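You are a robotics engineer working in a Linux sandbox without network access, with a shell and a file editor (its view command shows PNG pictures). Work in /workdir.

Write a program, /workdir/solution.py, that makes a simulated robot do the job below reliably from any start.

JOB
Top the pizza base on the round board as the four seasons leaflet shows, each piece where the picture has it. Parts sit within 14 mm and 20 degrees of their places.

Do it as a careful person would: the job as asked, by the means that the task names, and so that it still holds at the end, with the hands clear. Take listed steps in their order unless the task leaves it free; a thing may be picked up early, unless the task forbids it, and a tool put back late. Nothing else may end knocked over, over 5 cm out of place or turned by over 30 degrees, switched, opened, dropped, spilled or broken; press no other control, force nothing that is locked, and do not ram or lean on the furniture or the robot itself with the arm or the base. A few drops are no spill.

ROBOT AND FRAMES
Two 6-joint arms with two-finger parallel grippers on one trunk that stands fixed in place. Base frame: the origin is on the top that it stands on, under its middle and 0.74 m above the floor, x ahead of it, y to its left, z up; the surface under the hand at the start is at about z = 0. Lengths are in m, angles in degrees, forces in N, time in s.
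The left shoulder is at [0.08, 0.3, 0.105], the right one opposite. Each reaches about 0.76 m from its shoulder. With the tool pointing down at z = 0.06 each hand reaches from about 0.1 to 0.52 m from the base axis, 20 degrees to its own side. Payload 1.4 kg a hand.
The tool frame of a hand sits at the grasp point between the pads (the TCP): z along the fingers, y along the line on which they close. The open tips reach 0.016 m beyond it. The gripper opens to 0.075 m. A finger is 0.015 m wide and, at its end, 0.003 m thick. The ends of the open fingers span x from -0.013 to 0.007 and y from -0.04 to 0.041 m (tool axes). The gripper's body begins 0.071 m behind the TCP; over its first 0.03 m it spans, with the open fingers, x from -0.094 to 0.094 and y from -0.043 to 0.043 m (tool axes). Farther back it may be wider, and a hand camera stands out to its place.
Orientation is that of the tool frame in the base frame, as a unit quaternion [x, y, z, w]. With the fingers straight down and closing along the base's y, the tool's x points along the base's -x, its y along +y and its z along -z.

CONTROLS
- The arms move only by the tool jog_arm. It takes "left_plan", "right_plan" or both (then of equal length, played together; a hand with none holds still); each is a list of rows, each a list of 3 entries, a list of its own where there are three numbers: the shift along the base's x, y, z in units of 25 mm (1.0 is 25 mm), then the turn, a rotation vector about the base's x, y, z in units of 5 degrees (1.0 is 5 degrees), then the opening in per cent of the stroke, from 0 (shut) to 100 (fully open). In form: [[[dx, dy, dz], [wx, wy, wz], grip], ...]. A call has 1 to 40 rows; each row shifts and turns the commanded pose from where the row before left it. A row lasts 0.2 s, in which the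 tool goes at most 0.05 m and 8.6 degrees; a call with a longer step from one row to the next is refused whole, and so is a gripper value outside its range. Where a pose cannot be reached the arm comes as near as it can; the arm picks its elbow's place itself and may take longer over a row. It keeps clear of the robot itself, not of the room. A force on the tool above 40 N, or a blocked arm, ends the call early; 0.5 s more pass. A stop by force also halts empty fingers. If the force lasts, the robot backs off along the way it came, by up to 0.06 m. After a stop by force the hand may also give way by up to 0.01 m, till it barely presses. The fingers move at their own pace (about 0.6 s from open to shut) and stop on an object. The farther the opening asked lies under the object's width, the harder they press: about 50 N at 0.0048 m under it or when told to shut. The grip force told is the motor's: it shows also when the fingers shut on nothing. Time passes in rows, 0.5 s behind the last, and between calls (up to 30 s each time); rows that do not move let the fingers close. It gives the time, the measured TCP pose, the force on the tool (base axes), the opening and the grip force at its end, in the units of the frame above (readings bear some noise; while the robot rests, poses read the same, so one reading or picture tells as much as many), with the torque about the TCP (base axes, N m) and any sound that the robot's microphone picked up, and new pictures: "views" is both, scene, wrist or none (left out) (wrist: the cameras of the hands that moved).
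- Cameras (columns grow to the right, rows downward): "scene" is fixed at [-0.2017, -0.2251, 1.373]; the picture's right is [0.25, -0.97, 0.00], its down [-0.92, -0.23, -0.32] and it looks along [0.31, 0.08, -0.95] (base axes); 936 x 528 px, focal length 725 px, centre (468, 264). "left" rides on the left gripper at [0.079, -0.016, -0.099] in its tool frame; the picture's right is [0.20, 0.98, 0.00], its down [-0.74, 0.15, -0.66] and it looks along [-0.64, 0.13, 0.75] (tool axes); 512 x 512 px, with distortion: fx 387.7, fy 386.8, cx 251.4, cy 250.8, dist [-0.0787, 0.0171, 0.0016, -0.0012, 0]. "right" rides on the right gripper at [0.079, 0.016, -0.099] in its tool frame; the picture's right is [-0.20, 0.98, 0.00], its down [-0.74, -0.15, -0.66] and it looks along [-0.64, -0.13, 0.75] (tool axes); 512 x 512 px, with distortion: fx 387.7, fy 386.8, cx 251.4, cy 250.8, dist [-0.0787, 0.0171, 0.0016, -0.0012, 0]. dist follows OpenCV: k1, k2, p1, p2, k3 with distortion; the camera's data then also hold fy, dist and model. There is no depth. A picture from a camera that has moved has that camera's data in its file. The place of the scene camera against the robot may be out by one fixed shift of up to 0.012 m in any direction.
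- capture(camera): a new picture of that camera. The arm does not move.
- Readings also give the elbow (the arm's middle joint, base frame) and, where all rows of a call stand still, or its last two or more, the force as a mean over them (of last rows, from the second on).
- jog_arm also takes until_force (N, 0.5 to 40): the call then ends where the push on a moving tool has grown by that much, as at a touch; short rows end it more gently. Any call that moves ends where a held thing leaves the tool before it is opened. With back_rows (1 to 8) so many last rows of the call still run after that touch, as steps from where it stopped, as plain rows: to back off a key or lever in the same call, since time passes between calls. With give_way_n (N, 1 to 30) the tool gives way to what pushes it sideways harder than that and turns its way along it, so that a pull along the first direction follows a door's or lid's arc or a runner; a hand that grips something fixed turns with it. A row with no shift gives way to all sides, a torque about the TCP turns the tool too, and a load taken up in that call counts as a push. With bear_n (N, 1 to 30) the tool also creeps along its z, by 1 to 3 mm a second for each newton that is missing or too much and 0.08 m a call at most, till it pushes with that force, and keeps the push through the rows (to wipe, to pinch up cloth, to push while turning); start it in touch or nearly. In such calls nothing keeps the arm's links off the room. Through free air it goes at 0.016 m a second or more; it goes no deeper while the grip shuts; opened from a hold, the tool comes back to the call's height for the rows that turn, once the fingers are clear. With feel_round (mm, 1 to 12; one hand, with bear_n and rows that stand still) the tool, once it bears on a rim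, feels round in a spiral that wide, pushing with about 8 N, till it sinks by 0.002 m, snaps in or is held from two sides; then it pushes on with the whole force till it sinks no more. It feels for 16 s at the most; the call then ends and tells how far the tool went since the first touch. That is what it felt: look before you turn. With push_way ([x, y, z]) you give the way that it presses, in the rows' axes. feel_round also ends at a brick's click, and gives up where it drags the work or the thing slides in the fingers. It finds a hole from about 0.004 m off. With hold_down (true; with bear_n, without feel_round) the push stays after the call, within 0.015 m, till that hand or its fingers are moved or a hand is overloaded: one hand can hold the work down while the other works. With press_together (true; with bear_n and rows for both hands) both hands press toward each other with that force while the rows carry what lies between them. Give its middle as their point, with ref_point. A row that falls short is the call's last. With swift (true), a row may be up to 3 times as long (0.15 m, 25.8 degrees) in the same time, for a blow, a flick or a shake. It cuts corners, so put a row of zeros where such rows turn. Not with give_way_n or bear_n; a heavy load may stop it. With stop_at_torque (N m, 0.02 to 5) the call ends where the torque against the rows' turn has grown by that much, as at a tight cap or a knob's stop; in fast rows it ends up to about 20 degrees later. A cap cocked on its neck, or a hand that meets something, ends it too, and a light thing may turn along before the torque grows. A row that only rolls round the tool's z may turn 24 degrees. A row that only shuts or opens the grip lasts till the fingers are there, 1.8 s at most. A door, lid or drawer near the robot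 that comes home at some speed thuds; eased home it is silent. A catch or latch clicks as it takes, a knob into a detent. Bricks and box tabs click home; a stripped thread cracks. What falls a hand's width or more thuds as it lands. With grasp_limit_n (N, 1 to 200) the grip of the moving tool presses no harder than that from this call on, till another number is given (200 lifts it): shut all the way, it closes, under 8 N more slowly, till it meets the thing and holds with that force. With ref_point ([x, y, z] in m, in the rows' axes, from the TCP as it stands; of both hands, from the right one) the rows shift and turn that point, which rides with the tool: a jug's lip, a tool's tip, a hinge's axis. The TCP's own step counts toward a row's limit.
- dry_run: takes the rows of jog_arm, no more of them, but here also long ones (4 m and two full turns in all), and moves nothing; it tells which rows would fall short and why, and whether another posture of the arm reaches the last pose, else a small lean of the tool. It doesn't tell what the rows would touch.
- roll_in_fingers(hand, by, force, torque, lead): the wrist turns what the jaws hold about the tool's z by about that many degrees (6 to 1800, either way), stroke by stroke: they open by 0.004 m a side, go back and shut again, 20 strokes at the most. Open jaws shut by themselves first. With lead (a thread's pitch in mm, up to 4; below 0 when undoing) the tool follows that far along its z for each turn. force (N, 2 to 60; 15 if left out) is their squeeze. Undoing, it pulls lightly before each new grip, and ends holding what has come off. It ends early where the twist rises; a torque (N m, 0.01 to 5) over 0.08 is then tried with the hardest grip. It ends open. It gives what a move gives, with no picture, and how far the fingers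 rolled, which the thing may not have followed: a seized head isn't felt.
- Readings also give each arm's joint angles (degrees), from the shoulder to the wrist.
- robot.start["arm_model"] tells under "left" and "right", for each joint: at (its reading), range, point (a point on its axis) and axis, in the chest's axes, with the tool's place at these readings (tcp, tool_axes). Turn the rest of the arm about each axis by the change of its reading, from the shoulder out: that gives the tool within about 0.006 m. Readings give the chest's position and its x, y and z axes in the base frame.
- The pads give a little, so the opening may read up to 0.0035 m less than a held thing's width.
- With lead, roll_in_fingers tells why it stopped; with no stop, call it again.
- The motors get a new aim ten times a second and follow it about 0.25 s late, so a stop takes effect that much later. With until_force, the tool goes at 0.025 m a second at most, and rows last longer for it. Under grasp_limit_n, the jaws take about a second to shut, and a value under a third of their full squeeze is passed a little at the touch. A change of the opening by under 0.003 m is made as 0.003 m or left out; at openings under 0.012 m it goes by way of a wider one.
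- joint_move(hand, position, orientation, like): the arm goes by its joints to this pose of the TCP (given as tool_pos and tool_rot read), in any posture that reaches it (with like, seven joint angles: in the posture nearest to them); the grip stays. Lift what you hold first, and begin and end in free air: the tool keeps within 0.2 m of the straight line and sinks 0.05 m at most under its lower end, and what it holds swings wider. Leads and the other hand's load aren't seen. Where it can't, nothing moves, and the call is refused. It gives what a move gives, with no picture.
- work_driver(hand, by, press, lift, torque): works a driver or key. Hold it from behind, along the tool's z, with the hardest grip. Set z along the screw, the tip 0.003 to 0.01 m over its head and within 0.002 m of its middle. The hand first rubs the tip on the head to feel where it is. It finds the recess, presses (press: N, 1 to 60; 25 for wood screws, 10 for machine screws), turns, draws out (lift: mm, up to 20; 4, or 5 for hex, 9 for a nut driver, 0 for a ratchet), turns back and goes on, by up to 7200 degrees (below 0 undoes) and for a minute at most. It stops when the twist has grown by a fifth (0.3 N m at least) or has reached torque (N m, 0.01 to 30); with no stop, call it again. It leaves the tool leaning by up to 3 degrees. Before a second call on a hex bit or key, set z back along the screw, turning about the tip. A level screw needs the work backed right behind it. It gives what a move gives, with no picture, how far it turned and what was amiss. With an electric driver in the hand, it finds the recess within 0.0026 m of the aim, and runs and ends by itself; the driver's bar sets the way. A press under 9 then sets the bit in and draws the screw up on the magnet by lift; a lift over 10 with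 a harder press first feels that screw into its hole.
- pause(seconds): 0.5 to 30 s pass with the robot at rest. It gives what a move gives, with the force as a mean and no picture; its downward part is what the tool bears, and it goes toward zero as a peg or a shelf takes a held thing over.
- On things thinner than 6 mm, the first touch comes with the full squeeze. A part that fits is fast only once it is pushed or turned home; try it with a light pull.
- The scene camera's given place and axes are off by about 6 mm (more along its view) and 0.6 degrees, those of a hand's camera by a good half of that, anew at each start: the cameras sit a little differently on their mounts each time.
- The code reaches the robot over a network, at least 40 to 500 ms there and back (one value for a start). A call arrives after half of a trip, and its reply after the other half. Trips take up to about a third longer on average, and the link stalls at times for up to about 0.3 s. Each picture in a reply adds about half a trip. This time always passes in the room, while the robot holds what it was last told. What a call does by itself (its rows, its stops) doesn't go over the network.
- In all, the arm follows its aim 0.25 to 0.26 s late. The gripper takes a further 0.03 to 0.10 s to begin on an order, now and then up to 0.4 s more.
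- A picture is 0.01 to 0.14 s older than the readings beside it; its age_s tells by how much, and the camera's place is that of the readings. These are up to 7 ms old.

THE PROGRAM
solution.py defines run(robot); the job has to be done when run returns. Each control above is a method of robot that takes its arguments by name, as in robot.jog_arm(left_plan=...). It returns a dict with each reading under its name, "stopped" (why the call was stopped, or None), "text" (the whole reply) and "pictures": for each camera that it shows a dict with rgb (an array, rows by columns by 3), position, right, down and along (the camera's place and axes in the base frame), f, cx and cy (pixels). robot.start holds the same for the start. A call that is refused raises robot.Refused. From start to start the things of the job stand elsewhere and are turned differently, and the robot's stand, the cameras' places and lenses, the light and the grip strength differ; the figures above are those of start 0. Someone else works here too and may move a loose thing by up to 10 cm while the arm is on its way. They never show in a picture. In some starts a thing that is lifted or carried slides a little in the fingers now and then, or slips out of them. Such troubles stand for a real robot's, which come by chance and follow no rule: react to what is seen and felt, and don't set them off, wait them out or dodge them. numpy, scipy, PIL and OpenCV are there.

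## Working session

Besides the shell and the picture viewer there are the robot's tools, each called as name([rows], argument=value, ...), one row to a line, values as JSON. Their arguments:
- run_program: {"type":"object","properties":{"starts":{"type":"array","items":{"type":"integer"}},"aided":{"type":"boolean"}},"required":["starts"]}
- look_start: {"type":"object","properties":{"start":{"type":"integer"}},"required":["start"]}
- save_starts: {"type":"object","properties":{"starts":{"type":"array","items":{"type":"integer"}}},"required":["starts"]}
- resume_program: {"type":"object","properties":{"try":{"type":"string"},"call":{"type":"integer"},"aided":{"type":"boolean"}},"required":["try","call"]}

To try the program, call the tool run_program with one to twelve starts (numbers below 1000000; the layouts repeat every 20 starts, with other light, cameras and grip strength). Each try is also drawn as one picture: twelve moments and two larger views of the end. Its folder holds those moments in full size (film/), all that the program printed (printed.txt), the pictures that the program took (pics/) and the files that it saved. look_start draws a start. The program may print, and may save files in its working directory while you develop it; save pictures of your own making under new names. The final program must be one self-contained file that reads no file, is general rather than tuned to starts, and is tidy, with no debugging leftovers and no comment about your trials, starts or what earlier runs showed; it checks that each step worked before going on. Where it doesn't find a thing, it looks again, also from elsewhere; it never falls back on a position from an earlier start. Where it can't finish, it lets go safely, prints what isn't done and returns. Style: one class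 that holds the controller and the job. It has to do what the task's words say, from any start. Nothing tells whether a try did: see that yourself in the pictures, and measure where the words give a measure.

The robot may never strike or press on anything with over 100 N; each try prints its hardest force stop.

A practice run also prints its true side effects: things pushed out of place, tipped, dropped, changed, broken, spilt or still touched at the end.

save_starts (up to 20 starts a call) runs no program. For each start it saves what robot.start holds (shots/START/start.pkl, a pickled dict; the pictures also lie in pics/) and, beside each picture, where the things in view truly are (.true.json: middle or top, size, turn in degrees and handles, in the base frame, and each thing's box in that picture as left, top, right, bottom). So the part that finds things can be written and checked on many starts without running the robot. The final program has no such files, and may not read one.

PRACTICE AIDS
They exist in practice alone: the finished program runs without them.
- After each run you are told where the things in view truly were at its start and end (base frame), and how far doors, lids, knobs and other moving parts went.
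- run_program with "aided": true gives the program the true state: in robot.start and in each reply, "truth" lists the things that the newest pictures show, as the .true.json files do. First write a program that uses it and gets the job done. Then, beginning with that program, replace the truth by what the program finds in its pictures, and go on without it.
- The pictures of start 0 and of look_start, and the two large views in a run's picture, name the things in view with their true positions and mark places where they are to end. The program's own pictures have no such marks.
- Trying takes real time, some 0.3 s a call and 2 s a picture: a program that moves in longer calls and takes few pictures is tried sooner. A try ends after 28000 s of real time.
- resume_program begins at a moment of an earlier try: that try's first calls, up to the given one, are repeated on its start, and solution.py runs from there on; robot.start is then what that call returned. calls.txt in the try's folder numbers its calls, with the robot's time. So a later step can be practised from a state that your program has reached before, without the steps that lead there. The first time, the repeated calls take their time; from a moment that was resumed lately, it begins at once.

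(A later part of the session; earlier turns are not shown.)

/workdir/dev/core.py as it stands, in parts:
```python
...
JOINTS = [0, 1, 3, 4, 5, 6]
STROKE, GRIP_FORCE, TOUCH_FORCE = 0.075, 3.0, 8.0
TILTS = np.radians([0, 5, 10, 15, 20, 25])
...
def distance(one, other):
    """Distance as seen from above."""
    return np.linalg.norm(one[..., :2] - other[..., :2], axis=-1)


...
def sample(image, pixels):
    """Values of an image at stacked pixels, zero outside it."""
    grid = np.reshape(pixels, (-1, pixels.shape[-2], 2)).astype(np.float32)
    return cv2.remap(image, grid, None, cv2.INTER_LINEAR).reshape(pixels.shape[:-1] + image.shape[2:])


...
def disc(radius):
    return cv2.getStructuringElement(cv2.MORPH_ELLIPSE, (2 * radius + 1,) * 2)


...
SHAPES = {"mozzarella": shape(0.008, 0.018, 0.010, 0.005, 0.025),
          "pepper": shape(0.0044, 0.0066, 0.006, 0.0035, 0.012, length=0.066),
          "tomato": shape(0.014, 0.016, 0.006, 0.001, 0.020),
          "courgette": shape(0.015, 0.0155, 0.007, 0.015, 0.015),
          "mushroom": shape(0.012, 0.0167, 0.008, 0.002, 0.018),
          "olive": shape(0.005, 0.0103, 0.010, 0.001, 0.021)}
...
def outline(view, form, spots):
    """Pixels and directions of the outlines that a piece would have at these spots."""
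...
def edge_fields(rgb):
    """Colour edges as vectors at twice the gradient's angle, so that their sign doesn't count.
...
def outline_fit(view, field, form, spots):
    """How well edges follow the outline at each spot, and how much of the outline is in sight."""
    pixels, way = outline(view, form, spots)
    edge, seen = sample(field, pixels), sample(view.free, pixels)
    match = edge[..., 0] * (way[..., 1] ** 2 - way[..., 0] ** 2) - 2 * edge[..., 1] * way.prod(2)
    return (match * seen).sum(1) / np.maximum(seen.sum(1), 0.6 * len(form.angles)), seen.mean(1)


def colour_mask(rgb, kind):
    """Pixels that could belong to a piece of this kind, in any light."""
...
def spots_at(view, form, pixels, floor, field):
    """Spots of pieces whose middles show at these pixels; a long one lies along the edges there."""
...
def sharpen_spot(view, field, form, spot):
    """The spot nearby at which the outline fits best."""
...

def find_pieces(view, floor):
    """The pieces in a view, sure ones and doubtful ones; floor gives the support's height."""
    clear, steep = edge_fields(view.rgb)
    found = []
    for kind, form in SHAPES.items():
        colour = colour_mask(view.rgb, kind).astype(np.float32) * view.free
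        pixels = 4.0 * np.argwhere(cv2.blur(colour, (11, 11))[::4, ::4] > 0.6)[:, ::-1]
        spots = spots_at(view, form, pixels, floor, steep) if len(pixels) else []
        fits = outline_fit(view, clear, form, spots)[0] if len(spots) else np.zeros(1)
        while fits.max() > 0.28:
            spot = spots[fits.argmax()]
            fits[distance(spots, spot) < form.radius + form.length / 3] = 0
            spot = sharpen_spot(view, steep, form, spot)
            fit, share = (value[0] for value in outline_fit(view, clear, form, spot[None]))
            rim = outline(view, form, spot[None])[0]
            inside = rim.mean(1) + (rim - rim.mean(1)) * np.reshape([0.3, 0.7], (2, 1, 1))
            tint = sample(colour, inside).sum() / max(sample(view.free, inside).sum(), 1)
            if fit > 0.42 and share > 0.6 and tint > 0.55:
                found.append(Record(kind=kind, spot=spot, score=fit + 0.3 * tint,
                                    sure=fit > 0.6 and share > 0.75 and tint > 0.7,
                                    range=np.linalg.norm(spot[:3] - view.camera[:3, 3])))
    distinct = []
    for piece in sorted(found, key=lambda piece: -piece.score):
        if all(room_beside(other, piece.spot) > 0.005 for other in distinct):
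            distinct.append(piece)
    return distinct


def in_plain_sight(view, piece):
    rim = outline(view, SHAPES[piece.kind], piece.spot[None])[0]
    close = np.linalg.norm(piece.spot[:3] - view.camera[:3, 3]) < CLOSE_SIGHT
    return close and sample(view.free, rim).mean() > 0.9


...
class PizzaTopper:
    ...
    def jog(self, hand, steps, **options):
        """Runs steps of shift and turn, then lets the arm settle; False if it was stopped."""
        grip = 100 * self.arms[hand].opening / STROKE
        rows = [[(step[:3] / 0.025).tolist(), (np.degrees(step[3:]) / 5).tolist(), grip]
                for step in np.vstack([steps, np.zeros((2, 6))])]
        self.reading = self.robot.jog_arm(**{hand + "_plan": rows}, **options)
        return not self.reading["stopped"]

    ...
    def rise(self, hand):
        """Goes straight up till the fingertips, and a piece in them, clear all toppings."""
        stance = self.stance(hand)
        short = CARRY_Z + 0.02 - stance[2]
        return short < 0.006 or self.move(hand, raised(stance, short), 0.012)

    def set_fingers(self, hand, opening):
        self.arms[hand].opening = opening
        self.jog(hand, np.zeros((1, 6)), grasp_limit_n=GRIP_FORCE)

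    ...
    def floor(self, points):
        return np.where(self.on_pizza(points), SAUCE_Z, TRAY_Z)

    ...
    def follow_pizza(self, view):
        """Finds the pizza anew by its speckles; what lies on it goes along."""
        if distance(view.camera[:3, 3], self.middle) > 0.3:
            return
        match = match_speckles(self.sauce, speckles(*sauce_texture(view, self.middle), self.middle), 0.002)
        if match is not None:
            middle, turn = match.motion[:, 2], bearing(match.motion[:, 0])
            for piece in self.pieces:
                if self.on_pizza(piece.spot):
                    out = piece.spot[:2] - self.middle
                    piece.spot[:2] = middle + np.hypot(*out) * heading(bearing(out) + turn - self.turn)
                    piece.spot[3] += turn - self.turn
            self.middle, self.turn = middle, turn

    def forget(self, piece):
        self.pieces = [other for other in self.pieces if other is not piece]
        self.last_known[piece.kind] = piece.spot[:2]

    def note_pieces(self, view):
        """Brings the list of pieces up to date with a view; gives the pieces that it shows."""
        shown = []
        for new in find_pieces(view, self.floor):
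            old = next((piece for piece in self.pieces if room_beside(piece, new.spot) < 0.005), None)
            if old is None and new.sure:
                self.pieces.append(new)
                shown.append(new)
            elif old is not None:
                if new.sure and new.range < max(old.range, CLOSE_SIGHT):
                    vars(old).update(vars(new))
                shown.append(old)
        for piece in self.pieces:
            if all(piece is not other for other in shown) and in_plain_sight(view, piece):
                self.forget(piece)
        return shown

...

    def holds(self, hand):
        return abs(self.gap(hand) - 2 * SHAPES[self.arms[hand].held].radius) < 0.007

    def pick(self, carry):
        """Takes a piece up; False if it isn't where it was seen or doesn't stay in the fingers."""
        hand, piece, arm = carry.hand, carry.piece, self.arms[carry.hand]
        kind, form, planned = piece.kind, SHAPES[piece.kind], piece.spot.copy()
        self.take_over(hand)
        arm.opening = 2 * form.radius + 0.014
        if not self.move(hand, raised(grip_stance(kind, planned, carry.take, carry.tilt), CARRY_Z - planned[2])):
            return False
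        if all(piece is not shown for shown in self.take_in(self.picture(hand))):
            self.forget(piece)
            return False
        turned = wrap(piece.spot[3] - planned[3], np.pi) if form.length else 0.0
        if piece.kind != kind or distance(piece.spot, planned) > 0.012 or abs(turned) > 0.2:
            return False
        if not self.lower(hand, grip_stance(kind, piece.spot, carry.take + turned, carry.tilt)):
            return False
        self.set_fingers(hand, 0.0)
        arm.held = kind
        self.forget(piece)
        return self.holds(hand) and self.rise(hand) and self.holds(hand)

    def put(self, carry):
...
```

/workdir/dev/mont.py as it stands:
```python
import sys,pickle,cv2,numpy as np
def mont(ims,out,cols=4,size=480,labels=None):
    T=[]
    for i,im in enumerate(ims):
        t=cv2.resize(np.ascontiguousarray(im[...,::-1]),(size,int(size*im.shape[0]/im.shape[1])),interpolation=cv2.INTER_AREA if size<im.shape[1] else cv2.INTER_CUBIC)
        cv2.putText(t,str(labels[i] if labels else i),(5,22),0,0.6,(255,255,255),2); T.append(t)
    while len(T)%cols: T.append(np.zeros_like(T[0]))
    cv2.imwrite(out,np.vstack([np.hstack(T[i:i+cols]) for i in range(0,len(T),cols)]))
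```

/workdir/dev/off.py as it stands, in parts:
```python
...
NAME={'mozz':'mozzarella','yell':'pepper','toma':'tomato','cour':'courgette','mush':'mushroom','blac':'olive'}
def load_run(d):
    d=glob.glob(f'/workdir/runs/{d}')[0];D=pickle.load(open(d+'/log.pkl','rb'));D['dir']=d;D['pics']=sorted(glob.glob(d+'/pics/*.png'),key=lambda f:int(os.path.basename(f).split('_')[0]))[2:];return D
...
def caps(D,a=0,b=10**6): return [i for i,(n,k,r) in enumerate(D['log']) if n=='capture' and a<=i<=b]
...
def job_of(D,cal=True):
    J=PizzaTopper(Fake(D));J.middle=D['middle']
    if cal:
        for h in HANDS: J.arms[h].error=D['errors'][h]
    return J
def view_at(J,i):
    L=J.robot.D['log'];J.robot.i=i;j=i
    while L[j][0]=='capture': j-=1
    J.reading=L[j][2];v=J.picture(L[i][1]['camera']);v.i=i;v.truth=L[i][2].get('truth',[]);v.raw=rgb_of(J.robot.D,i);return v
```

resume_program(try="008_start18", call=243)

```text
start 18: the program ran to its end; ended at 577 s after 121 calls; force stops 0; side effects: seasons mushroom broken; picture: runs/013_start18/film.png
truly, at the start (base frame, m): mozzarella ball middle [0.261, -0.285, 0.017], turned -84.0 degrees; yellow pepper strip middle [0.257, 0.457, 0.01], turned -89.0 degrees; yellow pepper strip middle [0.258, 0.341, 0.01], turned -89.0 degrees; yellow pepper strip middle [0.312, 0.457, 0.01], turned -89.0 degrees; yellow pepper strip middle [0.313, 0.341, 0.01], turned -89.0 degrees; tomato half middle [0.472, 0.476, 0.014], turned -89.0 degrees; tomato half middle [0.472, 0.401, 0.014], turned -89.0 degrees; tomato half middle [0.473, 0.326, 0.014], turned -89.0 degrees; courgette round middle [0.442, -0.19, 0.012], turned -84.0 degrees; courgette round middle [0.45, -0.265, 0.012], turned -84.0 degrees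; courgette round middle [0.458, -0.339, 0.012], turned -84.0 degrees; mushroom cap middle [0.392, 0.475, 0.013], turned -89.0 degrees; mushroom cap middle [0.392, 0.4, 0.013], turned -89.0 degrees; mushroom cap middle [0.393, 0.325, 0.013], turned -89.0 degrees; black olive middle [0.342, -0.189, 0.015], turned -84.0 degrees; black olive middle [0.348, -0.246, 0.015], turned -84.0 degrees
truly, at the end (base frame, m): mozzarella ball middle [0.391, 0.048, 0.031], turned -42.0 degrees; yellow pepper strip middle [0.392, -0.025, 0.024], turned 90.0 degrees; yellow pepper strip middle [0.315, 0.05, 0.024], turned -180.0 degrees; yellow pepper strip middle [0.468, 0.05, 0.024], turned 180.0 degrees; yellow pepper strip middle [0.391, 0.125, 0.024], turned 90.0 degrees; tomato half middle [0.485, 0.097, 0.028], turned -83.0 degrees; tomato half middle [0.438, 0.143, 0.028], turned -40.0 degrees; courgette round middle [0.438, -0.043, 0.026], turned -6.0 degrees; courgette round middle [0.435, 0.007, 0.026], turned -35.0 degrees; courgette round middle [0.483, 0.003, 0.026], turned -86.0 degrees; mushroom cap middle [0.392, 0.475, 0.013], turned -89.0 degrees; mushroom cap middle [0.392, 0.401, 0.013], turned -89.0 degrees; mushroom cap middle [0.393, 0.325, 0.013], turned -89.0 degrees; black olive middle [0.342, -0.189, 0.015], turned -84.0 degrees; black olive middle [0.348, -0.246, 0.015], turned -84.0 degrees; black olive middle [0.354, -0.304, 0.015], turned -84.0 degrees
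35.5 31.5 1 35.4 31.7/1.4(0.8) 31.7/1.4 | 35.8 31.4/0.1(1.3) 31.4/0.1 | 35.4 31.4/0.0(1.3) 31.4/0.1 | 35.4 31.4/0.0(0.8) 31.4/0.1 | 35.4 31.4/0.0(1.4) 31.4/0.0 | 35.4 31.4/0.0(1.4) 31.4/0.2 | 35.4 31.4/0.2(0.8) 31.4/0.0 | 35.4 31.4/0.0(1.4) 31.4/0.2 | 35.4 31.4/0.1(1.4) 31.4/0.2 | 35.4 31.4/0.0(1.4) 31.4/0.1 | 35.4 31.4/0.0(1.4) 31.4/0.1 | 35.4 31.4/0.1(1.4) 31.4/0.0 | 35.4 31.4/0.1(1.4) 31.4/0.1 | 35.4 31.4/0.1(1.3) 31.4/0.1 | 35.4 31.4/0.1(1.3) 31.4/0.0 | 35.4 31.4/0.0(1.3) 31.4/0.1 | 35.4 31.4/0.0(1.3) 31.4/0.1 | 35.4 31.4/0.0(1.3) 31.4/0.1 | 35.4 31.4/0.3(1.3) 31.4/0.1 | 35.4 31.4/0.1(1.3) 31.4/0.1 |
45 31.5 1 45.4 31.4/0.1(1.0) 31.4/0.1 | 45.4 31.4/0.1(1.0) 31.4/0.0 | 45.4 31.4/0.0(1.0) 31.4/0.0 | 45.4 31.4/0.0(1.1) 31.4/0.1 | 45.4 31.4/0.1(1.1) 31.4/0.1 | 45.4 31.4/0.0(1.1) 31.4/0.1 | 45.4 31.4/0.0(1.0) 31.4/0.1 | 45.4 31.4/0.0(1.0) 31.4/0.0 | 45.4 31.4/0.0(1.0) 31.4/0.0 | 45.4 31.4/0.0(1.2) 31.4/0.1 | 45.4 31.4/0.0(1.1) 31.4/0.0 | 45.4 31.4/0.0(1.1) 31.4/0.0 | 45.4 31.4/0.0(1.1) 31.4/0.0 | 45.4 31.4/0.1(1.1) 31.4/0.0 | 45.4 31.4/0.0(1.1) 31.4/0.1 | 45.4 31.4/0.1(1.0) 31.4/0.1 | 45.4 31.4/0.1(1.1) 31.4/0.0 | 45.4 31.4/0.1(0.8) 31.4/0.0 | 45.4 31.4/0.0(1.0) 31.4/0.1 | 45.4 31.4/0.0(1.1) 31.4/0.0 |
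```

```bash
cd /workdir; cat > solution.py <<'E'
def run(robot):
    t=[robot.start['t']];s=[1]
    def go(seq,mv=0,**k):
        s[0]*=-1
        r=robot.jog_arm(left_plan=[[[0,0,mv*s[0]],[0,0,0],100*g/75] for g in seq],**k)
        dt=r['t']-t[0];t[0]=r['t']
        return f"{r['left_finger_gap']*1e3:.1f}/{r['left_gripper_force']}({dt:.1f})"
    go([60],grasp_limit_n=200)
    for o,c in ((55.7,51.5),(54.5,51),(57.8,51.5),(65,51.5)):
        out=[]
        for _ in range(8):
            out.append(go([o],0.02)[:4]);out.append(go([o])[:4])
            out.append(go([c],0.02))
            out.append(go([c])[:4]+' |')
        print(o,c,*out)
E
```

```text
(no output)
```

resume_program(try="008_start18", call=243)

```text
start 18: the program ran to its end; ended at 555 s after 129 calls; force stops 0; side effects: none; picture: runs/014_start18/film.png
truly, at the start (base frame, m): mozzarella ball middle [0.261, -0.285, 0.017], turned -84.0 degrees; yellow pepper strip middle [0.257, 0.457, 0.01], turned -89.0 degrees; yellow pepper strip middle [0.258, 0.341, 0.01], turned -89.0 degrees; yellow pepper strip middle [0.312, 0.457, 0.01], turned -89.0 degrees; yellow pepper strip middle [0.313, 0.341, 0.01], turned -89.0 degrees; tomato half middle [0.472, 0.476, 0.014], turned -89.0 degrees; tomato half middle [0.472, 0.401, 0.014], turned -89.0 degrees; tomato half middle [0.473, 0.326, 0.014], turned -89.0 degrees; courgette round middle [0.442, -0.19, 0.012], turned -84.0 degrees; courgette round middle [0.45, -0.265, 0.012], turned -84.0 degrees; courgette round middle [0.458, -0.339, 0.012], turned -84.0 degrees; mushroom cap middle [0.392, 0.475, 0.013], turned -89.0 degrees; mushroom cap middle [0.392, 0.4, 0.013], turned -89.0 degrees; mushroom cap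 middle [0.393, 0.325, 0.013], turned -89.0 degrees; black olive middle [0.342, -0.189, 0.015], turned -84.0 degrees; black olive middle [0.348, -0.246, 0.015], turned -84.0 degrees
truly, at the end (base frame, m): mozzarella ball middle [0.391, 0.048, 0.031], turned -42.0 degrees; yellow pepper strip middle [0.392, -0.025, 0.024], turned 90.0 degrees; yellow pepper strip middle [0.315, 0.05, 0.024], turned -180.0 degrees; yellow pepper strip middle [0.468, 0.05, 0.024], turned 180.0 degrees; yellow pepper strip middle [0.391, 0.125, 0.024], turned 90.0 degrees; tomato half middle [0.433, 0.093, 0.028], turned -157.0 degrees; tomato half middle [0.485, 0.097, 0.028], turned -83.0 degrees; tomato half middle [0.438, 0.143, 0.028], turned -40.0 degrees; courgette round middle [0.438, -0.043, 0.026], turned -6.0 degrees; courgette round middle [0.435, 0.007, 0.026], turned -35.0 degrees; mushroom cap middle [0.392, 0.475, 0.013], turned -89.0 degrees; mushroom cap middle [0.392, 0.4, 0.013], turned -89.0 degrees; mushroom cap middle [0.393, 0.325, 0.013], turned -89.0 degrees; black olive middle [0.342, -0.189, 0.015], turned -84.0 degrees; black olive middle [0.348, -0.246, 0.015], turned -84.0 degrees; black olive middle [0.354, -0.304, 0.015], turned -84.0 degrees
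55.7 51.5 55.4 55.4 51.4/0.1(1.3) 51.4 | 55.4 55.4 51.4/0.1(0.9) 51.4 | 55.4 55.4 51.4/0.0(1.3) 51.4 | 55.4 55.4 51.4/0.2(1.3) 51.4 | 55.4 55.4 51.4/0.1(1.4) 51.4 | 55.4 55.4 51.4/0.1(1.3) 51.4 | 55.4 55.4 51.4/0.2(1.3) 51.4 | 55.4 55.4 51.4/0.1(1.4) 51.4 |
54.5 51 54.4 54.4 51.4/0.0(0.9) 51.4 | 54.4 54.4 51.4/0.1(0.8) 51.4 | 54.4 54.4 51.4/0.1(0.9) 51.4 | 54.4 54.4 51.4/0.0(1.4) 51.4 | 54.4 54.4 51.4/0.2(1.3) 51.4 | 54.4 54.4 51.4/0.0(1.4) 51.4 | 54.4 54.4 51.4/0.0(0.8) 51.4 | 54.4 54.4 51.4/0.0(0.8) 51.4 |
57.8 51.5 57.4 57.4 51.4/0.2(1.0) 51.4 | 57.4 57.4 51.4/0.1(0.8) 51.4 | 57.4 57.4 51.4/0.0(0.8) 51.4 | 57.4 57.4 51.4/0.0(1.0) 51.4 | 57.4 57.4 51.4/0.1(1.0) 51.4 | 57.4 57.4 51.4/0.1(1.1) 51.4 | 57.4 57.4 51.4/0.1(1.1) 51.4 | 57.4 57.4 51.4/0.0(1.1) 51.4 |
65 51.5 65.4 65.4 51.4/0.0(1.0) 51.4 | 65.4 65.4 51.4/0.0(1.0) 51.4 | 65.4 65.4 51.4/0.0(1.1) 51.4 | 65.4 65.4 51.4/0.1(1.1) 51.4 | 65.4 65.4 51.4/0.1(1.0) 51.4 | 65.4 65.4 51.4/0.1(1.0) 51.4 | 65.4 65.4 51.4/0.1(1.0) 51.4 | 65.4 65.4 51.4/0.1(1.1) 51.4 |
```

```bash
cd /workdir; cat > solution.py <<'E'
def run(robot):
    S={'r':robot.start}
    def go(g,lim):
        r=S['r']=robot.jog_arm(left_plan=[[[0,0,0],[0,0,0],100*g/75]]*3,grasp_limit_n=lim)
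        return f"{r['left_finger_gap']*1e3:.1f}/{r['left_gripper_force']}"
    gap=lambda:S['r']['left_finger_gap']*1e3
    for target in (32.8,31.8,31.3,30.8,30.5):
        out=[]
        for _ in range(7):
            go(44,200)
            out.append(go(gap()-round(gap()-target-3)+0.2,200)[:4])
            out.append(go(gap()-2.7,2))
            g=gap()
            r=robot.pause(seconds=1);out.append(f"{r['left_gripper_force']} |")
        print(target,*out)
E
```

```text
(no output)
```

resume_program(try="008_start18", call=243)

```text
start 18: the program ran to its end; ended at 630 s after 140 calls; force stops 0; side effects: seasons mushroom is still touched; picture: runs/015_start18/film.png
truly, at the start (base frame, m): mozzarella ball middle [0.261, -0.285, 0.017], turned -84.0 degrees; yellow pepper strip middle [0.257, 0.457, 0.01], turned -89.0 degrees; yellow pepper strip middle [0.258, 0.341, 0.01], turned -89.0 degrees; yellow pepper strip middle [0.312, 0.457, 0.01], turned -89.0 degrees; yellow pepper strip middle [0.313, 0.341, 0.01], turned -89.0 degrees; tomato half middle [0.472, 0.476, 0.014], turned -89.0 degrees; tomato half middle [0.472, 0.401, 0.014], turned -89.0 degrees; tomato half middle [0.473, 0.326, 0.014], turned -89.0 degrees; courgette round middle [0.442, -0.19, 0.012], turned -84.0 degrees; courgette round middle [0.45, -0.265, 0.012], turned -84.0 degrees; courgette round middle [0.458, -0.339, 0.012], turned -84.0 degrees; mushroom cap middle [0.392, 0.475, 0.013], turned -89.0 degrees; mushroom cap middle [0.392, 0.4, 0.013], turned -89.0 degrees; mushroom cap middle [0.393, 0.325, 0.013], turned -89.0 degrees; black olive middle [0.342, -0.189, 0.015], turned -84.0 degrees; black olive middle [0.348, -0.246, 0.015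], turned -84.0 degrees
truly, at the end (base frame, m): mozzarella ball middle [0.391, 0.048, 0.031], turned -42.0 degrees; yellow pepper strip middle [0.392, -0.025, 0.024], turned 90.0 degrees; yellow pepper strip middle [0.315, 0.05, 0.024], turned -180.0 degrees; yellow pepper strip middle [0.468, 0.05, 0.024], turned 180.0 degrees; yellow pepper strip middle [0.391, 0.125, 0.024], turned 90.0 degrees; tomato half middle [0.485, 0.097, 0.028], turned -83.0 degrees; tomato half middle [0.438, 0.143, 0.028], turned -40.0 degrees; courgette round middle [0.438, -0.043, 0.026], turned -6.0 degrees; courgette round middle [0.435, 0.007, 0.026], turned -35.0 degrees; courgette round middle [0.483, 0.003, 0.026], turned -86.0 degrees; mushroom cap middle [0.392, 0.475, 0.013], turned -89.0 degrees; mushroom cap middle [0.392, 0.401, 0.013], turned -88.0 degrees; mushroom cap middle [0.393, 0.325, 0.013], turned -89.0 degrees; black olive middle [0.342, -0.189, 0.015], turned -84.0 degrees; black olive middle [0.348, -0.246, 0.015], turned -84.0 degrees; black olive middle [0.354, -0.304, 0.015], turned -84.0 degrees
32.8 35.4 31.7/1.4 1.4 | 35.8 32.8/0.1 0.0 | 35.8 32.8/0.1 0.0 | 35.8 31.8/1.0 1.0 | 35.8 32.0/1.5 0.5 | 36.0 33.0/0.0 0.0 | 36.0 32.2/0.4 1.2 |
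31.8 35.0 31.4/1.6 2.1 | 34.4 31.0/3.1 2.8 | 34.9 31.3/2.5 2.4 | 35.3 31.6/1.9 2.3 | 34.6 31.1/3.2 3.1 | 35.0 31.4/2.5 2.0 | 34.4 31.0/3.5 3.4 |
31.3 33.8 30.6/4.0 4.0 | 34.6 31.1/3.2 2.5 | 34.1 30.7/3.9 3.7 | 34.7 31.1/2.5 3.1 | 34.1 30.7/3.5 3.8 | 34.7 31.2/2.3 2.5 | 34.2 30.8/3.5 3.5 |
30.8 33.8 30.5/4.1 4.3 | 33.5 30.4/4.7 5.0 | 34.3 31.6/1.7 1.8 | 33.6 31.1/2.7 3.2 | 34.1 30.7/3.7 3.9 | 33.7 30.5/4.6 5.1 | 33.5 30.4/5.0 5.1 |
30.5 33.4 31.0/3.6 3.2 | 33.8 30.6/4.0 3.8 | 33.6 30.4/4.4 4.8 | 33.4 30.4/5.7 5.6 | 33.4 30.2/5.8 5.4 | 33.2 30.2/6.3 5.7 | 33.2 30.2/6.1 5.7 |
```

```bash
cd /workdir; cat > solution.py <<'E'
def run(robot):
    S={'r':robot.start}
    def go(g,lim):
        r=S['r']=robot.jog_arm(left_plan=[[[0,0,0],[0,0,0],100*g/75]]*3,grasp_limit_n=lim)
        return f"{r['left_finger_gap']*1e3:.1f}/{r['left_gripper_force']}"
    gap=lambda:S['r']['left_finger_gap']*1e3
    for target in (32.3,31.3,30.8,30.3,29.8,29.3):
        out=[]
        for _ in range(6):
            go(44,200)
            out.append(go(gap()-round(gap()-target-3)+0.2,200)[:4])
            g=gap()-2.4
            out.append(go(g,200))
            for s in (1,-1): r=robot.jog_arm(left_plan=[[[0,0,s*.2],[0,0,0],100*g/75]]*3)
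            S['r']=r;out.append(f"{r['left_gripper_force']} |")
        print(target,*out)
E
```

```text
(no output)
```

resume_program(try="008_start18", call=243)

```text
start 18: the program ran to its end; ended at 668 s after 180 calls; force stops 0; side effects: seasons mushroom is still touched; picture: runs/016_start18/film.png
truly, at the start (base frame, m): mozzarella ball middle [0.261, -0.285, 0.017], turned -84.0 degrees; yellow pepper strip middle [0.257, 0.457, 0.01], turned -89.0 degrees; yellow pepper strip middle [0.258, 0.341, 0.01], turned -89.0 degrees; yellow pepper strip middle [0.312, 0.457, 0.01], turned -89.0 degrees; yellow pepper strip middle [0.313, 0.341, 0.01], turned -89.0 degrees; tomato half middle [0.472, 0.476, 0.014], turned -89.0 degrees; tomato half middle [0.472, 0.401, 0.014], turned -89.0 degrees; tomato half middle [0.473, 0.326, 0.014], turned -89.0 degrees; courgette round middle [0.442, -0.19, 0.012], turned -84.0 degrees; courgette round middle [0.45, -0.265, 0.012], turned -84.0 degrees; courgette round middle [0.458, -0.339, 0.012], turned -84.0 degrees; mushroom cap middle [0.392, 0.475, 0.013], turned -89.0 degrees; mushroom cap middle [0.392, 0.4, 0.013], turned -89.0 degrees; mushroom cap middle [0.393, 0.325, 0.013], turned -89.0 degrees; black olive middle [0.342, -0.189, 0.015], turned -84.0 degrees; black olive middle [0.348, -0.246, 0.015], turned -84.0 degrees
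truly, at the end (base frame, m): mozzarella ball middle [0.391, 0.048, 0.031], turned -42.0 degrees; yellow pepper strip middle [0.392, -0.025, 0.024], turned 90.0 degrees; yellow pepper strip middle [0.315, 0.05, 0.024], turned -180.0 degrees; yellow pepper strip middle [0.468, 0.05, 0.024], turned 180.0 degrees; yellow pepper strip middle [0.391, 0.125, 0.024], turned 90.0 degrees; tomato half middle [0.485, 0.097, 0.028], turned -83.0 degrees; tomato half middle [0.438, 0.143, 0.028], turned -40.0 degrees; courgette round middle [0.438, -0.043, 0.026], turned -6.0 degrees; courgette round middle [0.435, 0.007, 0.026], turned -35.0 degrees; courgette round middle [0.483, 0.003, 0.026], turned -86.0 degrees; mushroom cap middle [0.392, 0.475, 0.013], turned -89.0 degrees; mushroom cap middle [0.391, 0.401, 0.014], turned -88.0 degrees; mushroom cap middle [0.393, 0.325, 0.013], turned -89.0 degrees; black olive middle [0.342, -0.189, 0.015], turned -84.0 degrees; black olive middle [0.348, -0.246, 0.015], turned -84.0 degrees; black olive middle [0.354, -0.304, 0.015], turned -84.0 degrees
32.3 35.4 32.5/0.2 0.7 | 35.5 32.5/0.2 0.2 | 35.5 32.5/0.2 0.0 | 35.5 32.5/0.1 0.0 | 35.5 32.5/0.0 0.0 | 35.5 32.5/0.1 0.1 |
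31.3 34.6 31.7/1.2 1.6 | 34.7 31.9/1.1 0.8 | 33.8 31.3/2.0 2.1 | 34.2 31.4/1.5 1.9 | 34.6 31.7/1.4 1.3 | 34.7 31.9/0.5 1.3 |
30.8 33.8 31.3/2.0 2.5 | 34.3 31.6/2.1 1.5 | 33.5 31.0/2.8 3.5 | 34.0 31.4/2.1 2.0 | 33.4 31.0/3.3 3.0 | 33.8 31.3/2.5 2.1 |
30.3 33.4 30.8/3.0 3.5 | 32.9 30.6/4.5 4.7 | 33.6 31.0/3.1 2.6 | 33.0 30.7/3.9 4.1 | 33.7 31.1/2.5 3.0 | 33.1 30.7/3.6 4.0 |
29.8 32.8 30.5/4.4 4.5 | 32.5 30.4/5.5 5.3 | 32.4 30.4/5.0 5.2 | 33.4 31.0/3.0 3.1 | 32.9 30.6/4.3 4.6 | 32.6 30.5/5.2 5.2 |
29.3 32.5 30.4/5.2 5.1 | 32.4 30.4/5.6 5.6 | 32.4 30.4/5.5 6.6 | 32.4 30.4/6.4 5.0 | 32.4 30.4/5.6 5.9 | 32.4 30.4/5.9 5.6 |
```

```bash
cd /workdir; cut -c1-170 runs/008_start0/dev.txt | head -30; cd dev; python - <<'E'
from off import *
D=load_run('008_start0');J=job_of(D)
c=caps(D,70,84);print(c)
ims=[]
for i in c:
    v=view_at(J,i);P=find_pieces(v,J.floor);im=v.raw.copy()
    for p in P:
        for q in outline(v,SHAPES[p.kind],p.spot[None])[0][0]: cv2.circle(im,tuple(q.astype(int)),1,(0,255,0) if p.sure else (0,0,255),-1)
    print(i,[(p.kind[:4],(p.spot[:2]*1e3).round(),round(p.score,2),p.sure) for p in P]);ims.append(im)
mont(ims,'../tmp/a.png',3,512,c)
E
```

```text
60 cal [ 348. -103.] 795 cpu 26 {'mozzarella': 1, 'pepper': 4, 'tomato': 3, 'courgette': 3, 'mushroom': 3, 'olive': 4}
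60   right [-0.2 -0.4  0.7 -0.2  0.9  3.1] [-0.   1.2 -0.2  0.9  0.1 -0. ] [  5.7  -1.3  -2.6  -1.1 -13.1   0. ] [-0.9 -0.9  1.3  7.9 -1.8  3.8] err [ 3.7 -1.7] [0.6 0.8]
60   left [ 0.1  0.6 -0.5 -3.  -1.   1.8] [ 0.   1.1 -0.2  0.5  0.2 -0. ] [ -5.7   1.3  -2.8   0.3 -14.3   0. ] [ 1.6 -1.2 -3.   7.6  2.6  2.3] err [ 7.8 -1.9] [0.9 1.3]
76 [61] mozzarella right  [ 204. -421.] 0.0 [  0. -40.  34.] -> mozz [1.5 0.9] 1.17
78   FORGET pepper [218.1 156.7]
93 [77] pepper right  [273. 157.] 2.0 [15. 89.  0.] -> pepp [3.4 0.6] 1.12
93   SEARCH pepper
134   searched True
150 [135] pepper right  [218. 156.] 2.1 [10. 89. 90.] -> pepp [0.5 0.6] 1.07
166 [151] pepper left  [219. 273.] 3.8 [ 10. -90.   0.] -> pepp [-0.5  1.7] 1.16
182 [167] pepper left  [273. 271.] 2.8 [  5. -91. -90.] -> pepp [1.4 1.5] 1.13
197 [183] tomato left  [432. 286.] 1.8 [ 15.  -2. -48.] -> toma [0.9 0.1] 1.10
215 [198] tomato left  [432. 213.] 5.5 [ 20. -13. -13.] -> toma [-4.6  8.3] 1.04
232 [216] tomato right  [438. -49.] 1.3 [ 5. 34. 32.] -> toma [-1.7 -0.2] 1.14
248 [233] tomato left  [432. 138.] 2.7 [  10.  -24. -103.] -> toma [ 0.  -1.9] 1.06
265 [249] courgette right  [ 392. -424.] 0.5 [  0. -21.  40.] -> cour [2.  1.5] 1.16
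282 [266] courgette right  [ 390. -499.] 1.2 [  0. -31. -23.] -> cour [-0.  -0.1] 1.18
297 [283] courgette right  [ 393. -349.] 2.4 [  0.  -8. -43.] -> cour [0.5 1.6] 1.18
314 [298] mushroom left  [354. 213.] 0.9 [  5. -16. -56.] -> mush [ 0.9 -0.3] 1.21
329 [315] mushroom left  [354. 289.] 0.9 [  0.  -2. -31.] -> mush [-1.2  1.1] 1.19
346 [330] mushroom left  [353. 138.] 0.5 [  0. -29. -67.] -> mush [0.7 0.7] 1.23
362 [347] olive right  [ 293. -451.] 0.7 [  0. -33.  18.] -> oliv [0.6 0.7] 1.06
377 [363] olive right  [ 292. -510.] 0.9 [  5. -42.  38.] -> oliv [0.1 0.2] 1.03
392 [378] olive right  [ 295. -335.] 0.5 [ 0. -8. 10.] -> oliv [1.2 1.1] 1.10
407 [393] olive right  [ 294. -394.] 1.3 [  5. -22.  30.] -> oliv [-0.5 -1.3] 1.11
416 END [] [ 347.9 -102. ] 0.0 18 cpu 61
[70, 76, 78]
70 [('mozz', array([366., -94.]), np.float64(1.03), np.True_), ('toma', array([ 553., -196.]), np.float64(0.66), np.False_)]
76 [('mozz', array([ 350., -102.]), np.float64(1.17), np.True_), ('toma', array([ 554., -196.]), np.float64(0.66), np.False_)]
78 [('toma', array([433., 211.]), np.float64(1.19), np.False_), ('pepp', array([219., 271.]), np.float64(1.18), np.True_), ('pepp', array([275., 272.]), np.float64(1.16), np.False_), ('pepp', array([274., 156.]), np.float64(1.15), np.True_), ('toma', array([434., 287.]), np.float64(1.15), np.True_), ('mush', array([354., 139.]), np.float64(1.12), np.True_), ('mush', array([355., 214.]), np.float64(1.03), np.True_)]
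```

View /workdir/tmp/a.png

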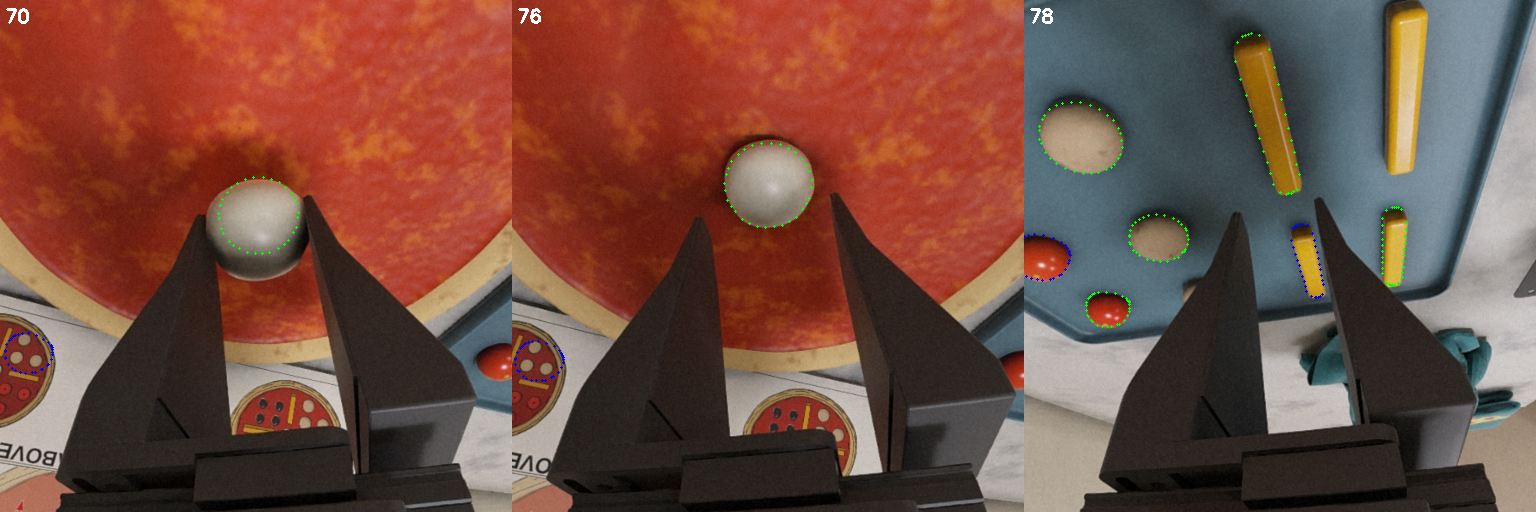

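```bash
cd /workdir/dev; python - <<'E'
from off import *
D=load_run('008_start0');J=job_of(D)
v=view_at(J,78);form=SHAPES['pepper']
clear,steep=edge_fields(v.rgb)
col=colour_mask(v.rgb,'pepper').astype(np.float32)*v.free
spot=np.array([.2181,.1567,.004,np.pi/2])
print(outline_fit(v,clear,form,spot[None]))
s2=sharpen_spot(v,steep,form,spot);print(s2,outline_fit(v,clear,form,s2[None]))
rim=outline(v,form,s2[None])[0];inside = rim.mean(1) + (rim - rim.mean(1)) * np.reshape([0.3, 0.7], (2, 1, 1))
print('tint',sample(col,inside).sum()/sample(v.free,inside).sum())
print(v.rgb[80,360:405:3].round())
mont([v.raw,np.dstack([col*255]*3).astype(np.uint8)],'../tmp/a.png',2,512,[0,1])
E
```

```text
(array([0.74]), array([1.]))
[0.22 0.16 0.   1.56] (array([0.82]), array([0.88]))
tint 0.4927978515625
[[ 43.  41.  40.]
 [ 86.  71.  51.]
 [134.  94.  26.]
 [183. 133.  13.]
 [203. 156.  24.]
 [217. 178.  91.]
 [221. 191. 131.]
 [219. 190. 129.]
 [221. 193. 135.]
 [222. 195. 141.]
 [224. 199. 144.]
 [215. 178.  79.]
 [204. 166.  53.]
 [126. 126. 110.]
 [111. 127. 136.]]
```

```bash
cd /workdir/dev; cat > bench.py <<'E'
"""detection benchmark on recorded aided runs"""
from off import *
import sys, collections
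from multiprocessing import Pool
def holding(L,i):
    j=i
    while L[j][0]=='capture': j-=1
    return L[j][2][L[i][1]['camera']+'_gripper_force']>0.8
def one(run):
    D=load_run(run);J=job_of(D);L=D['log'];out=[];S=collections.defaultdict(list)
    for i in caps(D):
        if holding(L,i): continue
        v=view_at(J,i);P=[p for p in find_pieces(v,J.floor) if getattr(p,'sure',True)]
        T=[Record(kind=NAME[t['name'][:4]],c=np.array(t['centre']),yaw=np.radians(t.get('turn',t.get('yaw',0)))) for t in v.truth if t['name'][:4] in NAME]
        for p in P:
            m=[t for t in T if distance(t.c,p.spot)<0.02]
            if not m:
                if len(v.truth)<16: out.append(f'{run} {i} FALSE {p.kind} {(p.spot[:2]*1e3).round()} {p.score:.2f} r{p.range:.2f}')
            elif all(t.kind!=p.kind for t in m): out.append(f'{run} {i} WRONG {p.kind} is {m[0].kind} {p.score:.2f} r{p.range:.2f}')
            else: S[p.kind].append(p.score)
        for t in T:
            q=Record(kind=t.kind,spot=np.r_[t.c[:2],J.floor(t.c),t.yaw])
            if in_plain_sight(v,q) and not any(distance(t.c,p.spot)<0.02 for p in P): out.append(f'{run} {i} miss {t.kind} {(t.c[:2]*1e3).round()}')
    return out,{k:(len(s),round(float(np.percentile(s,3)),2)) for k,s in S.items()}
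if __name__=='__main__':
    cv2.setNumThreads(1)
    for out,S in Pool(2).imap(one,sys.argv[1:]):
        print('\n'.join(out));print(S)
E
python - <<'E'
from off import *
D=load_run('008_start0');print(D['log'][78][2]['truth'][0])
E
time python bench.py 008_start0 008_start13 008_start18 008_start4
```

```text
{'name': 'mozzarella ball', 'centre': [0.342, -0.101, 0.031], 'size': [0.036, 0.036, 0.025], 'yaw': -16.0, 'tilt': 0, 'foot_top_z': [0.018, 0.043]}
008_start0 46 WRONG mozzarella is mushroom 0.98 r0.34
008_start0 48 WRONG mozzarella is mushroom 1.04 r0.32
008_start0 97 WRONG mushroom is mozzarella 1.03 r0.22
008_start0 137 WRONG courgette is mushroom 1.05 r0.26
008_start0 411 WRONG mushroom is mozzarella 1.03 r0.27
{'courgette': (37, 0.95), 'olive': (23, 0.97), 'mozzarella': (18, 1.08), 'pepper': (49, 0.87), 'tomato': (42, 0.93), 'mushroom': (40, 0.98)}
008_start13 3 WRONG mozzarella is mushroom 1.02 r0.35
008_start13 60 WRONG mozzarella is mushroom 0.98 r0.29
008_start13 60 WRONG mozzarella is mushroom 0.95 r0.31
008_start13 94 WRONG mozzarella is mushroom 0.96 r0.31
008_start13 162 miss pepper [ 470. -152.]
008_start13 179 miss tomato [ 435. -108.]
008_start13 281 miss pepper [393. -73.]
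008_start13 380 miss olive [ 311. -188.]
008_start13 384 WRONG mushroom is mozzarella 1.02 r0.27
{'courgette': (34, 0.89), 'olive': (18, 0.93), 'mozzarella': (10, 0.95), 'mushroom': (38, 0.91), 'tomato': (33, 0.91), 'pepper': (37, 0.91)}
008_start18 60 WRONG mozzarella is mushroom 0.99 r0.33
008_start18 78 miss pepper [257. 457.]
008_start18 334 miss pepper [392. -25.]
008_start18 353 WRONG mushroom is mozzarella 1.09 r0.28
{'courgette': (33, 0.98), 'olive': (17, 0.94), 'mozzarella': (13, 1.04), 'pepper': (35, 0.94), 'tomato': (29, 0.9), 'mushroom': (28, 1.01)}
008_start4 48 WRONG mozzarella is mushroom 0.97 r0.30
008_start4 82 miss pepper [256. 423.]
008_start4 97 miss pepper [256. 423.]
008_start4 193 WRONG mozzarella is mushroom 1.01 r0.28
{'courgette': (33, 1.01), 'olive': (18, 0.98), 'mozzarella': (12, 1.03), 'pepper': (36, 0.96), 'tomato': (28, 0.91), 'mushroom': (32, 0.92)}
real	0m43.640s
user	1m22.211s
sys	0m1.114s
```

```bash
cd /workdir/dev; python - <<'E'
import re
s=open('core.py').read()
def rep(a,b,n=1):
    global s
    assert s.count(a)==n,(a,s.count(a));s=s.replace(a,b)
rep('''def find_pieces(view, floor):
    """The pieces in a view, sure ones and doubtful ones; floor gives the support's height."""
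    clear, steep = edge_fields(view.rgb)
    found = []
    for kind, form in SHAPES.items():
        colour = colour_mask(view.rgb, kind).astype(np.float32) * view.free
        pixels = 4.0 * np.argwhere(cv2.blur(colour, (11, 11))[::4, ::4] > 0.6)[:, ::-1]
        spots = spots_at(view, form, pixels, floor, steep) if len(pixels) else []
        fits = outline_fit(view, clear, form, spots)[0] if len(spots) else np.zeros(1)
        while fits.max() > 0.28:
            spot = spots[fits.argmax()]
            fits[distance(spots, spot) < form.radius + form.length / 3] = 0
            spot = sharpen_spot(view, steep, form, spot)
''','''def find_pieces(view, floor, expected=()):
    """The pieces in a view, sure ones and doubtful ones; floor gives the support's height."""
    clear, steep = edge_fields(view.rgb)
    found = []
    for kind, form in SHAPES.items():
        colour = cv2.morphologyEx(colour_mask(view.rgb, kind).astype(np.float32), cv2.MORPH_CLOSE, disc(7))
        colour *= view.free
        pixels = 4.0 * np.argwhere(cv2.blur(colour, (11, 11))[::4, ::4] > 0.6)[:, ::-1]
        spots = spots_at(view, form, pixels, floor, steep) if len(pixels) else []
        fits = outline_fit(view, clear, form, spots)[0] if len(spots) else np.zeros(1)
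        guesses = [piece.spot for piece in expected if piece.kind == kind]
        while fits.max() > 0.28:
            guesses.append(spots[fits.argmax()])
            fits[distance(spots, guesses[-1]) < form.radius + form.length / 3] = 0
        for guess in guesses:
            spot = sharpen_spot(view, steep, form, guess)
''')
rep("share > 0.6 and tint > 0.55:","share > 0.6 and tint > 0.35:")
rep('''        shown = []
        for new in find_pieces(view, self.floor):
''','''        expected, shown = [piece for piece in self.pieces if in_plain_sight(view, piece)], []
        for new in find_pieces(view, self.floor, expected):
''')
rep('''        for piece in self.pieces:
            if all(piece is not other for other in shown) and in_plain_sight(view, piece):
''','''        for piece in expected:
            if all(piece is not other for other in shown):
''')
rep("STROKE, GRIP_FORCE, TOUCH_FORCE = 0.075, 3.0, 8.0","STROKE, LEAST_STEP = 0.075, 0.0024\nGRIP_FORCE, TOUCH_FORCE = 2.0, 8.0")
rep("self.jog(hand, np.zeros((1, 6)), grasp_limit_n=GRIP_FORCE)","self.jog(hand, np.zeros((1, 6)))")
rep('''    def holds(self, hand):
        return abs(self.gap(hand) - 2 * SHAPES[self.arms[hand].held].radius) < 0.007
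''','''    def holds(self, hand, force=0.3 * GRIP_FORCE):
        return self.reading[hand + "_gripper_force"] > force

    def close_on(self, hand, width):
        """Closes till the fingers press lightly; they meet the piece in the least step they can make."""
        short_of = width + 0.0017
        for _ in range(4):
            self.set_fingers(hand, short_of)
            self.set_fingers(hand, self.gap(hand) - LEAST_STEP)
            if self.holds(hand, GRIP_FORCE):
                return True
            short_of = self.gap(hand) + 0.0018
            self.set_fingers(hand, width + 0.006)
        return False
''')
rep('''        self.set_fingers(hand, 0.0)
        arm.held = kind
        self.forget(piece)
        return self.holds(hand) and self.rise(hand) and self.holds(hand)
''','''        arm.held = kind
        self.forget(piece)
        return self.close_on(hand, 2 * form.radius) and self.rise(hand) and self.holds(hand)
''')
open('core.py','w').write(s)
E
time python bench.py 008_start0 008_start13 008_start18 008_start4
```

```text
008_start0 46 WRONG mozzarella is mushroom 0.98 r0.34
008_start0 48 WRONG mozzarella is mushroom 1.04 r0.32
008_start0 58 WRONG courgette is mushroom 1.16 r0.32
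008_start0 60 WRONG courgette is mushroom 1.11 r0.32
008_start0 60 WRONG courgette is mushroom 1.10 r0.30
008_start0 97 WRONG mushroom is mozzarella 1.03 r0.22
008_start0 137 WRONG courgette is mushroom 1.13 r0.26
008_start0 137 WRONG courgette is mushroom 1.11 r0.31
008_start0 153 WRONG courgette is mushroom 1.12 r0.27
008_start0 411 WRONG mushroom is mozzarella 1.03 r0.27
{'courgette': (37, 0.95), 'olive': (23, 0.99), 'mozzarella': (18, 1.08), 'tomato': (42, 0.95), 'pepper': (49, 0.87), 'mushroom': (35, 0.98)}
008_start13 3 WRONG mozzarella is mushroom 1.02 r0.35
008_start13 162 miss pepper [ 470. -152.]
008_start13 179 miss tomato [ 435. -108.]
008_start13 281 miss pepper [393. -73.]
008_start13 384 WRONG mushroom is mozzarella 1.02 r0.27
{'courgette': (34, 0.9), 'olive': (19, 0.96), 'mozzarella': (10, 0.95), 'mushroom': (38, 0.91), 'tomato': (33, 0.93), 'pepper': (37, 0.91)}
008_start18 48 WRONG courgette is mushroom 1.07 r0.32
008_start18 50 WRONG courgette is mushroom 1.11 r0.31
008_start18 60 WRONG courgette is mushroom 1.08 r0.31
008_start18 60 WRONG courgette is mushroom 1.06 r0.34
008_start18 334 miss pepper [392. -25.]
008_start18 353 WRONG mushroom is mozzarella 1.09 r0.28
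{'courgette': (33, 0.98), 'olive': (17, 0.97), 'mozzarella': (13, 1.04), 'pepper': (36, 0.94), 'tomato': (29, 0.93), 'mushroom': (26, 1.01)}
008_start4 48 WRONG courgette is mushroom 1.06 r0.31
008_start4 60 WRONG courgette is mushroom 1.07 r0.32
008_start4 60 WRONG courgette is mushroom 1.03 r0.34
008_start4 193 WRONG mozzarella is mushroom 1.01 r0.28
{'courgette': (33, 1.01), 'olive': (18, 0.99), 'mozzarella': (12, 1.03), 'pepper': (38, 0.96), 'tomato': (28, 0.92), 'mushroom': (30, 0.92)}
real	0m47.923s
user	1m30.504s
sys	0m1.130s
```

```bash
cd /workdir/dev; python - <<'E'
s=open('core.py').read()
a='''        colour = cv2.morphologyEx(colour_mask(view.rgb, kind).astype(np.float32), cv2.MORPH_CLOSE, disc(7))
        colour *= view.free
'''
assert a in s
s=s.replace(a,'''        colour = colour_mask(view.rgb, kind).astype(np.float32) * view.free
''')
open('core.py','w').write(s)
from off import *
D=load_run('008_start18')
m=D['end'][0]
for k,sp in D['end'][2]: print(k,((sp[:2]-m)*1e3).round())
J=job_of(D)
for i in caps(D,60):
    v=view_at(J,i)
    for p in find_pieces(v,J.floor):
        if p.sure and distance(p.spot,D['end'][2][0][1])<1e-3: print(i,p)
E
```

```text
mozzarella [ 0. -4.]
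pepper [81. -0.]
pepper [  0. -75.]
pepper [-77.   1.]
pepper [ 1. 74.]
tomato [43. 42.]
tomato [92. 46.]
tomato [49. 92.]
courgette [ 43. -44.]
courgette [ 89. -45.]
courgette [ 46. -92.]
mushroom [-44.  43.]
mushroom [-94.  46.]
mushroom [-46.  94.]
olive [-37. -38.]
courgette [112. -43.]
olive [-77. -36.]
olive [-35. -80.]
olive [-76. -78.]
147 namespace(kind='mozzarella', spot=array([0.39, 0.04, 0.02, 0.  ]), score=np.float64(1.1881023978005945), sure=np.True_, range=np.float64(0.1788113545632425))
154 namespace(kind='mozzarella', spot=array([0.39, 0.04, 0.02, 0.  ]), score=np.float64(1.1965399408901602), sure=np.True_, range=np.float64(0.178560894604542))
269 namespace(kind='mozzarella', spot=array([0.39, 0.05, 0.02, 0.  ]), score=np.float64(1.1046523836828939), sure=np.True_, range=np.float64(0.24155511068858435))
358 namespace(kind='mozzarella', spot=array([0.39, 0.04, 0.02, 0.  ]), score=np.float64(1.1971688167800043), sure=np.True_, range=np.float64(0.20308779473546715))
```

```bash
cd /workdir/dev; cat >> off.py <<'E'
def draw(J,idx,cols=3,size=512,verbose=True):
    ims=[]
    for i in idx:
        v=view_at(J,i);P=find_pieces(v,J.floor);im=v.raw.copy()
        for p in P:
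            for q in outline(v,SHAPES[p.kind],p.spot[None])[0][0]: cv2.circle(im,tuple(q.astype(int)),1,(0,255,0) if p.sure else (0,0,255),-1)
        if verbose: print(i,*[f"{p.kind[:4]}{(p.spot[:2]*1e3).round()}{p.score:.2f}{'' if p.sure else '?'}" for p in P])
        ims.append(im)
    mont(ims,'../tmp/a.png',cols,size,idx)
E
python - <<'E'
from off import *
D=load_run('008_start18');J=job_of(D)
hit=[]
for i in caps(D,60):
    v=view_at(J,i)
    for p in find_pieces(v,J.floor):
        if p.sure and distance(p.spot,D['end'][2][15][1])<3e-3: print(i,p);hit.append(i)
draw(J,hit[:3])
E
```

```text
303 namespace(kind='courgette', spot=array([0.51, 0.01, 0.02, 0.  ]), score=np.float64(0.945503299080753), sure=np.True_, range=np.float64(0.2740290987286671))
303 pepp[395. -27.]1.19 mush[298.  99.]1.16? cour[440. -44.]1.12 mozz[396.  48.]1.11 oliv[357.  10.]1.04 mush[350.  94.]1.04 cour[485.   1.]1.04 pepp[317.  50.]0.99 toma[435.  91.]0.95 cour[506.   6.]0.95 mush[348. 145.]0.93
```

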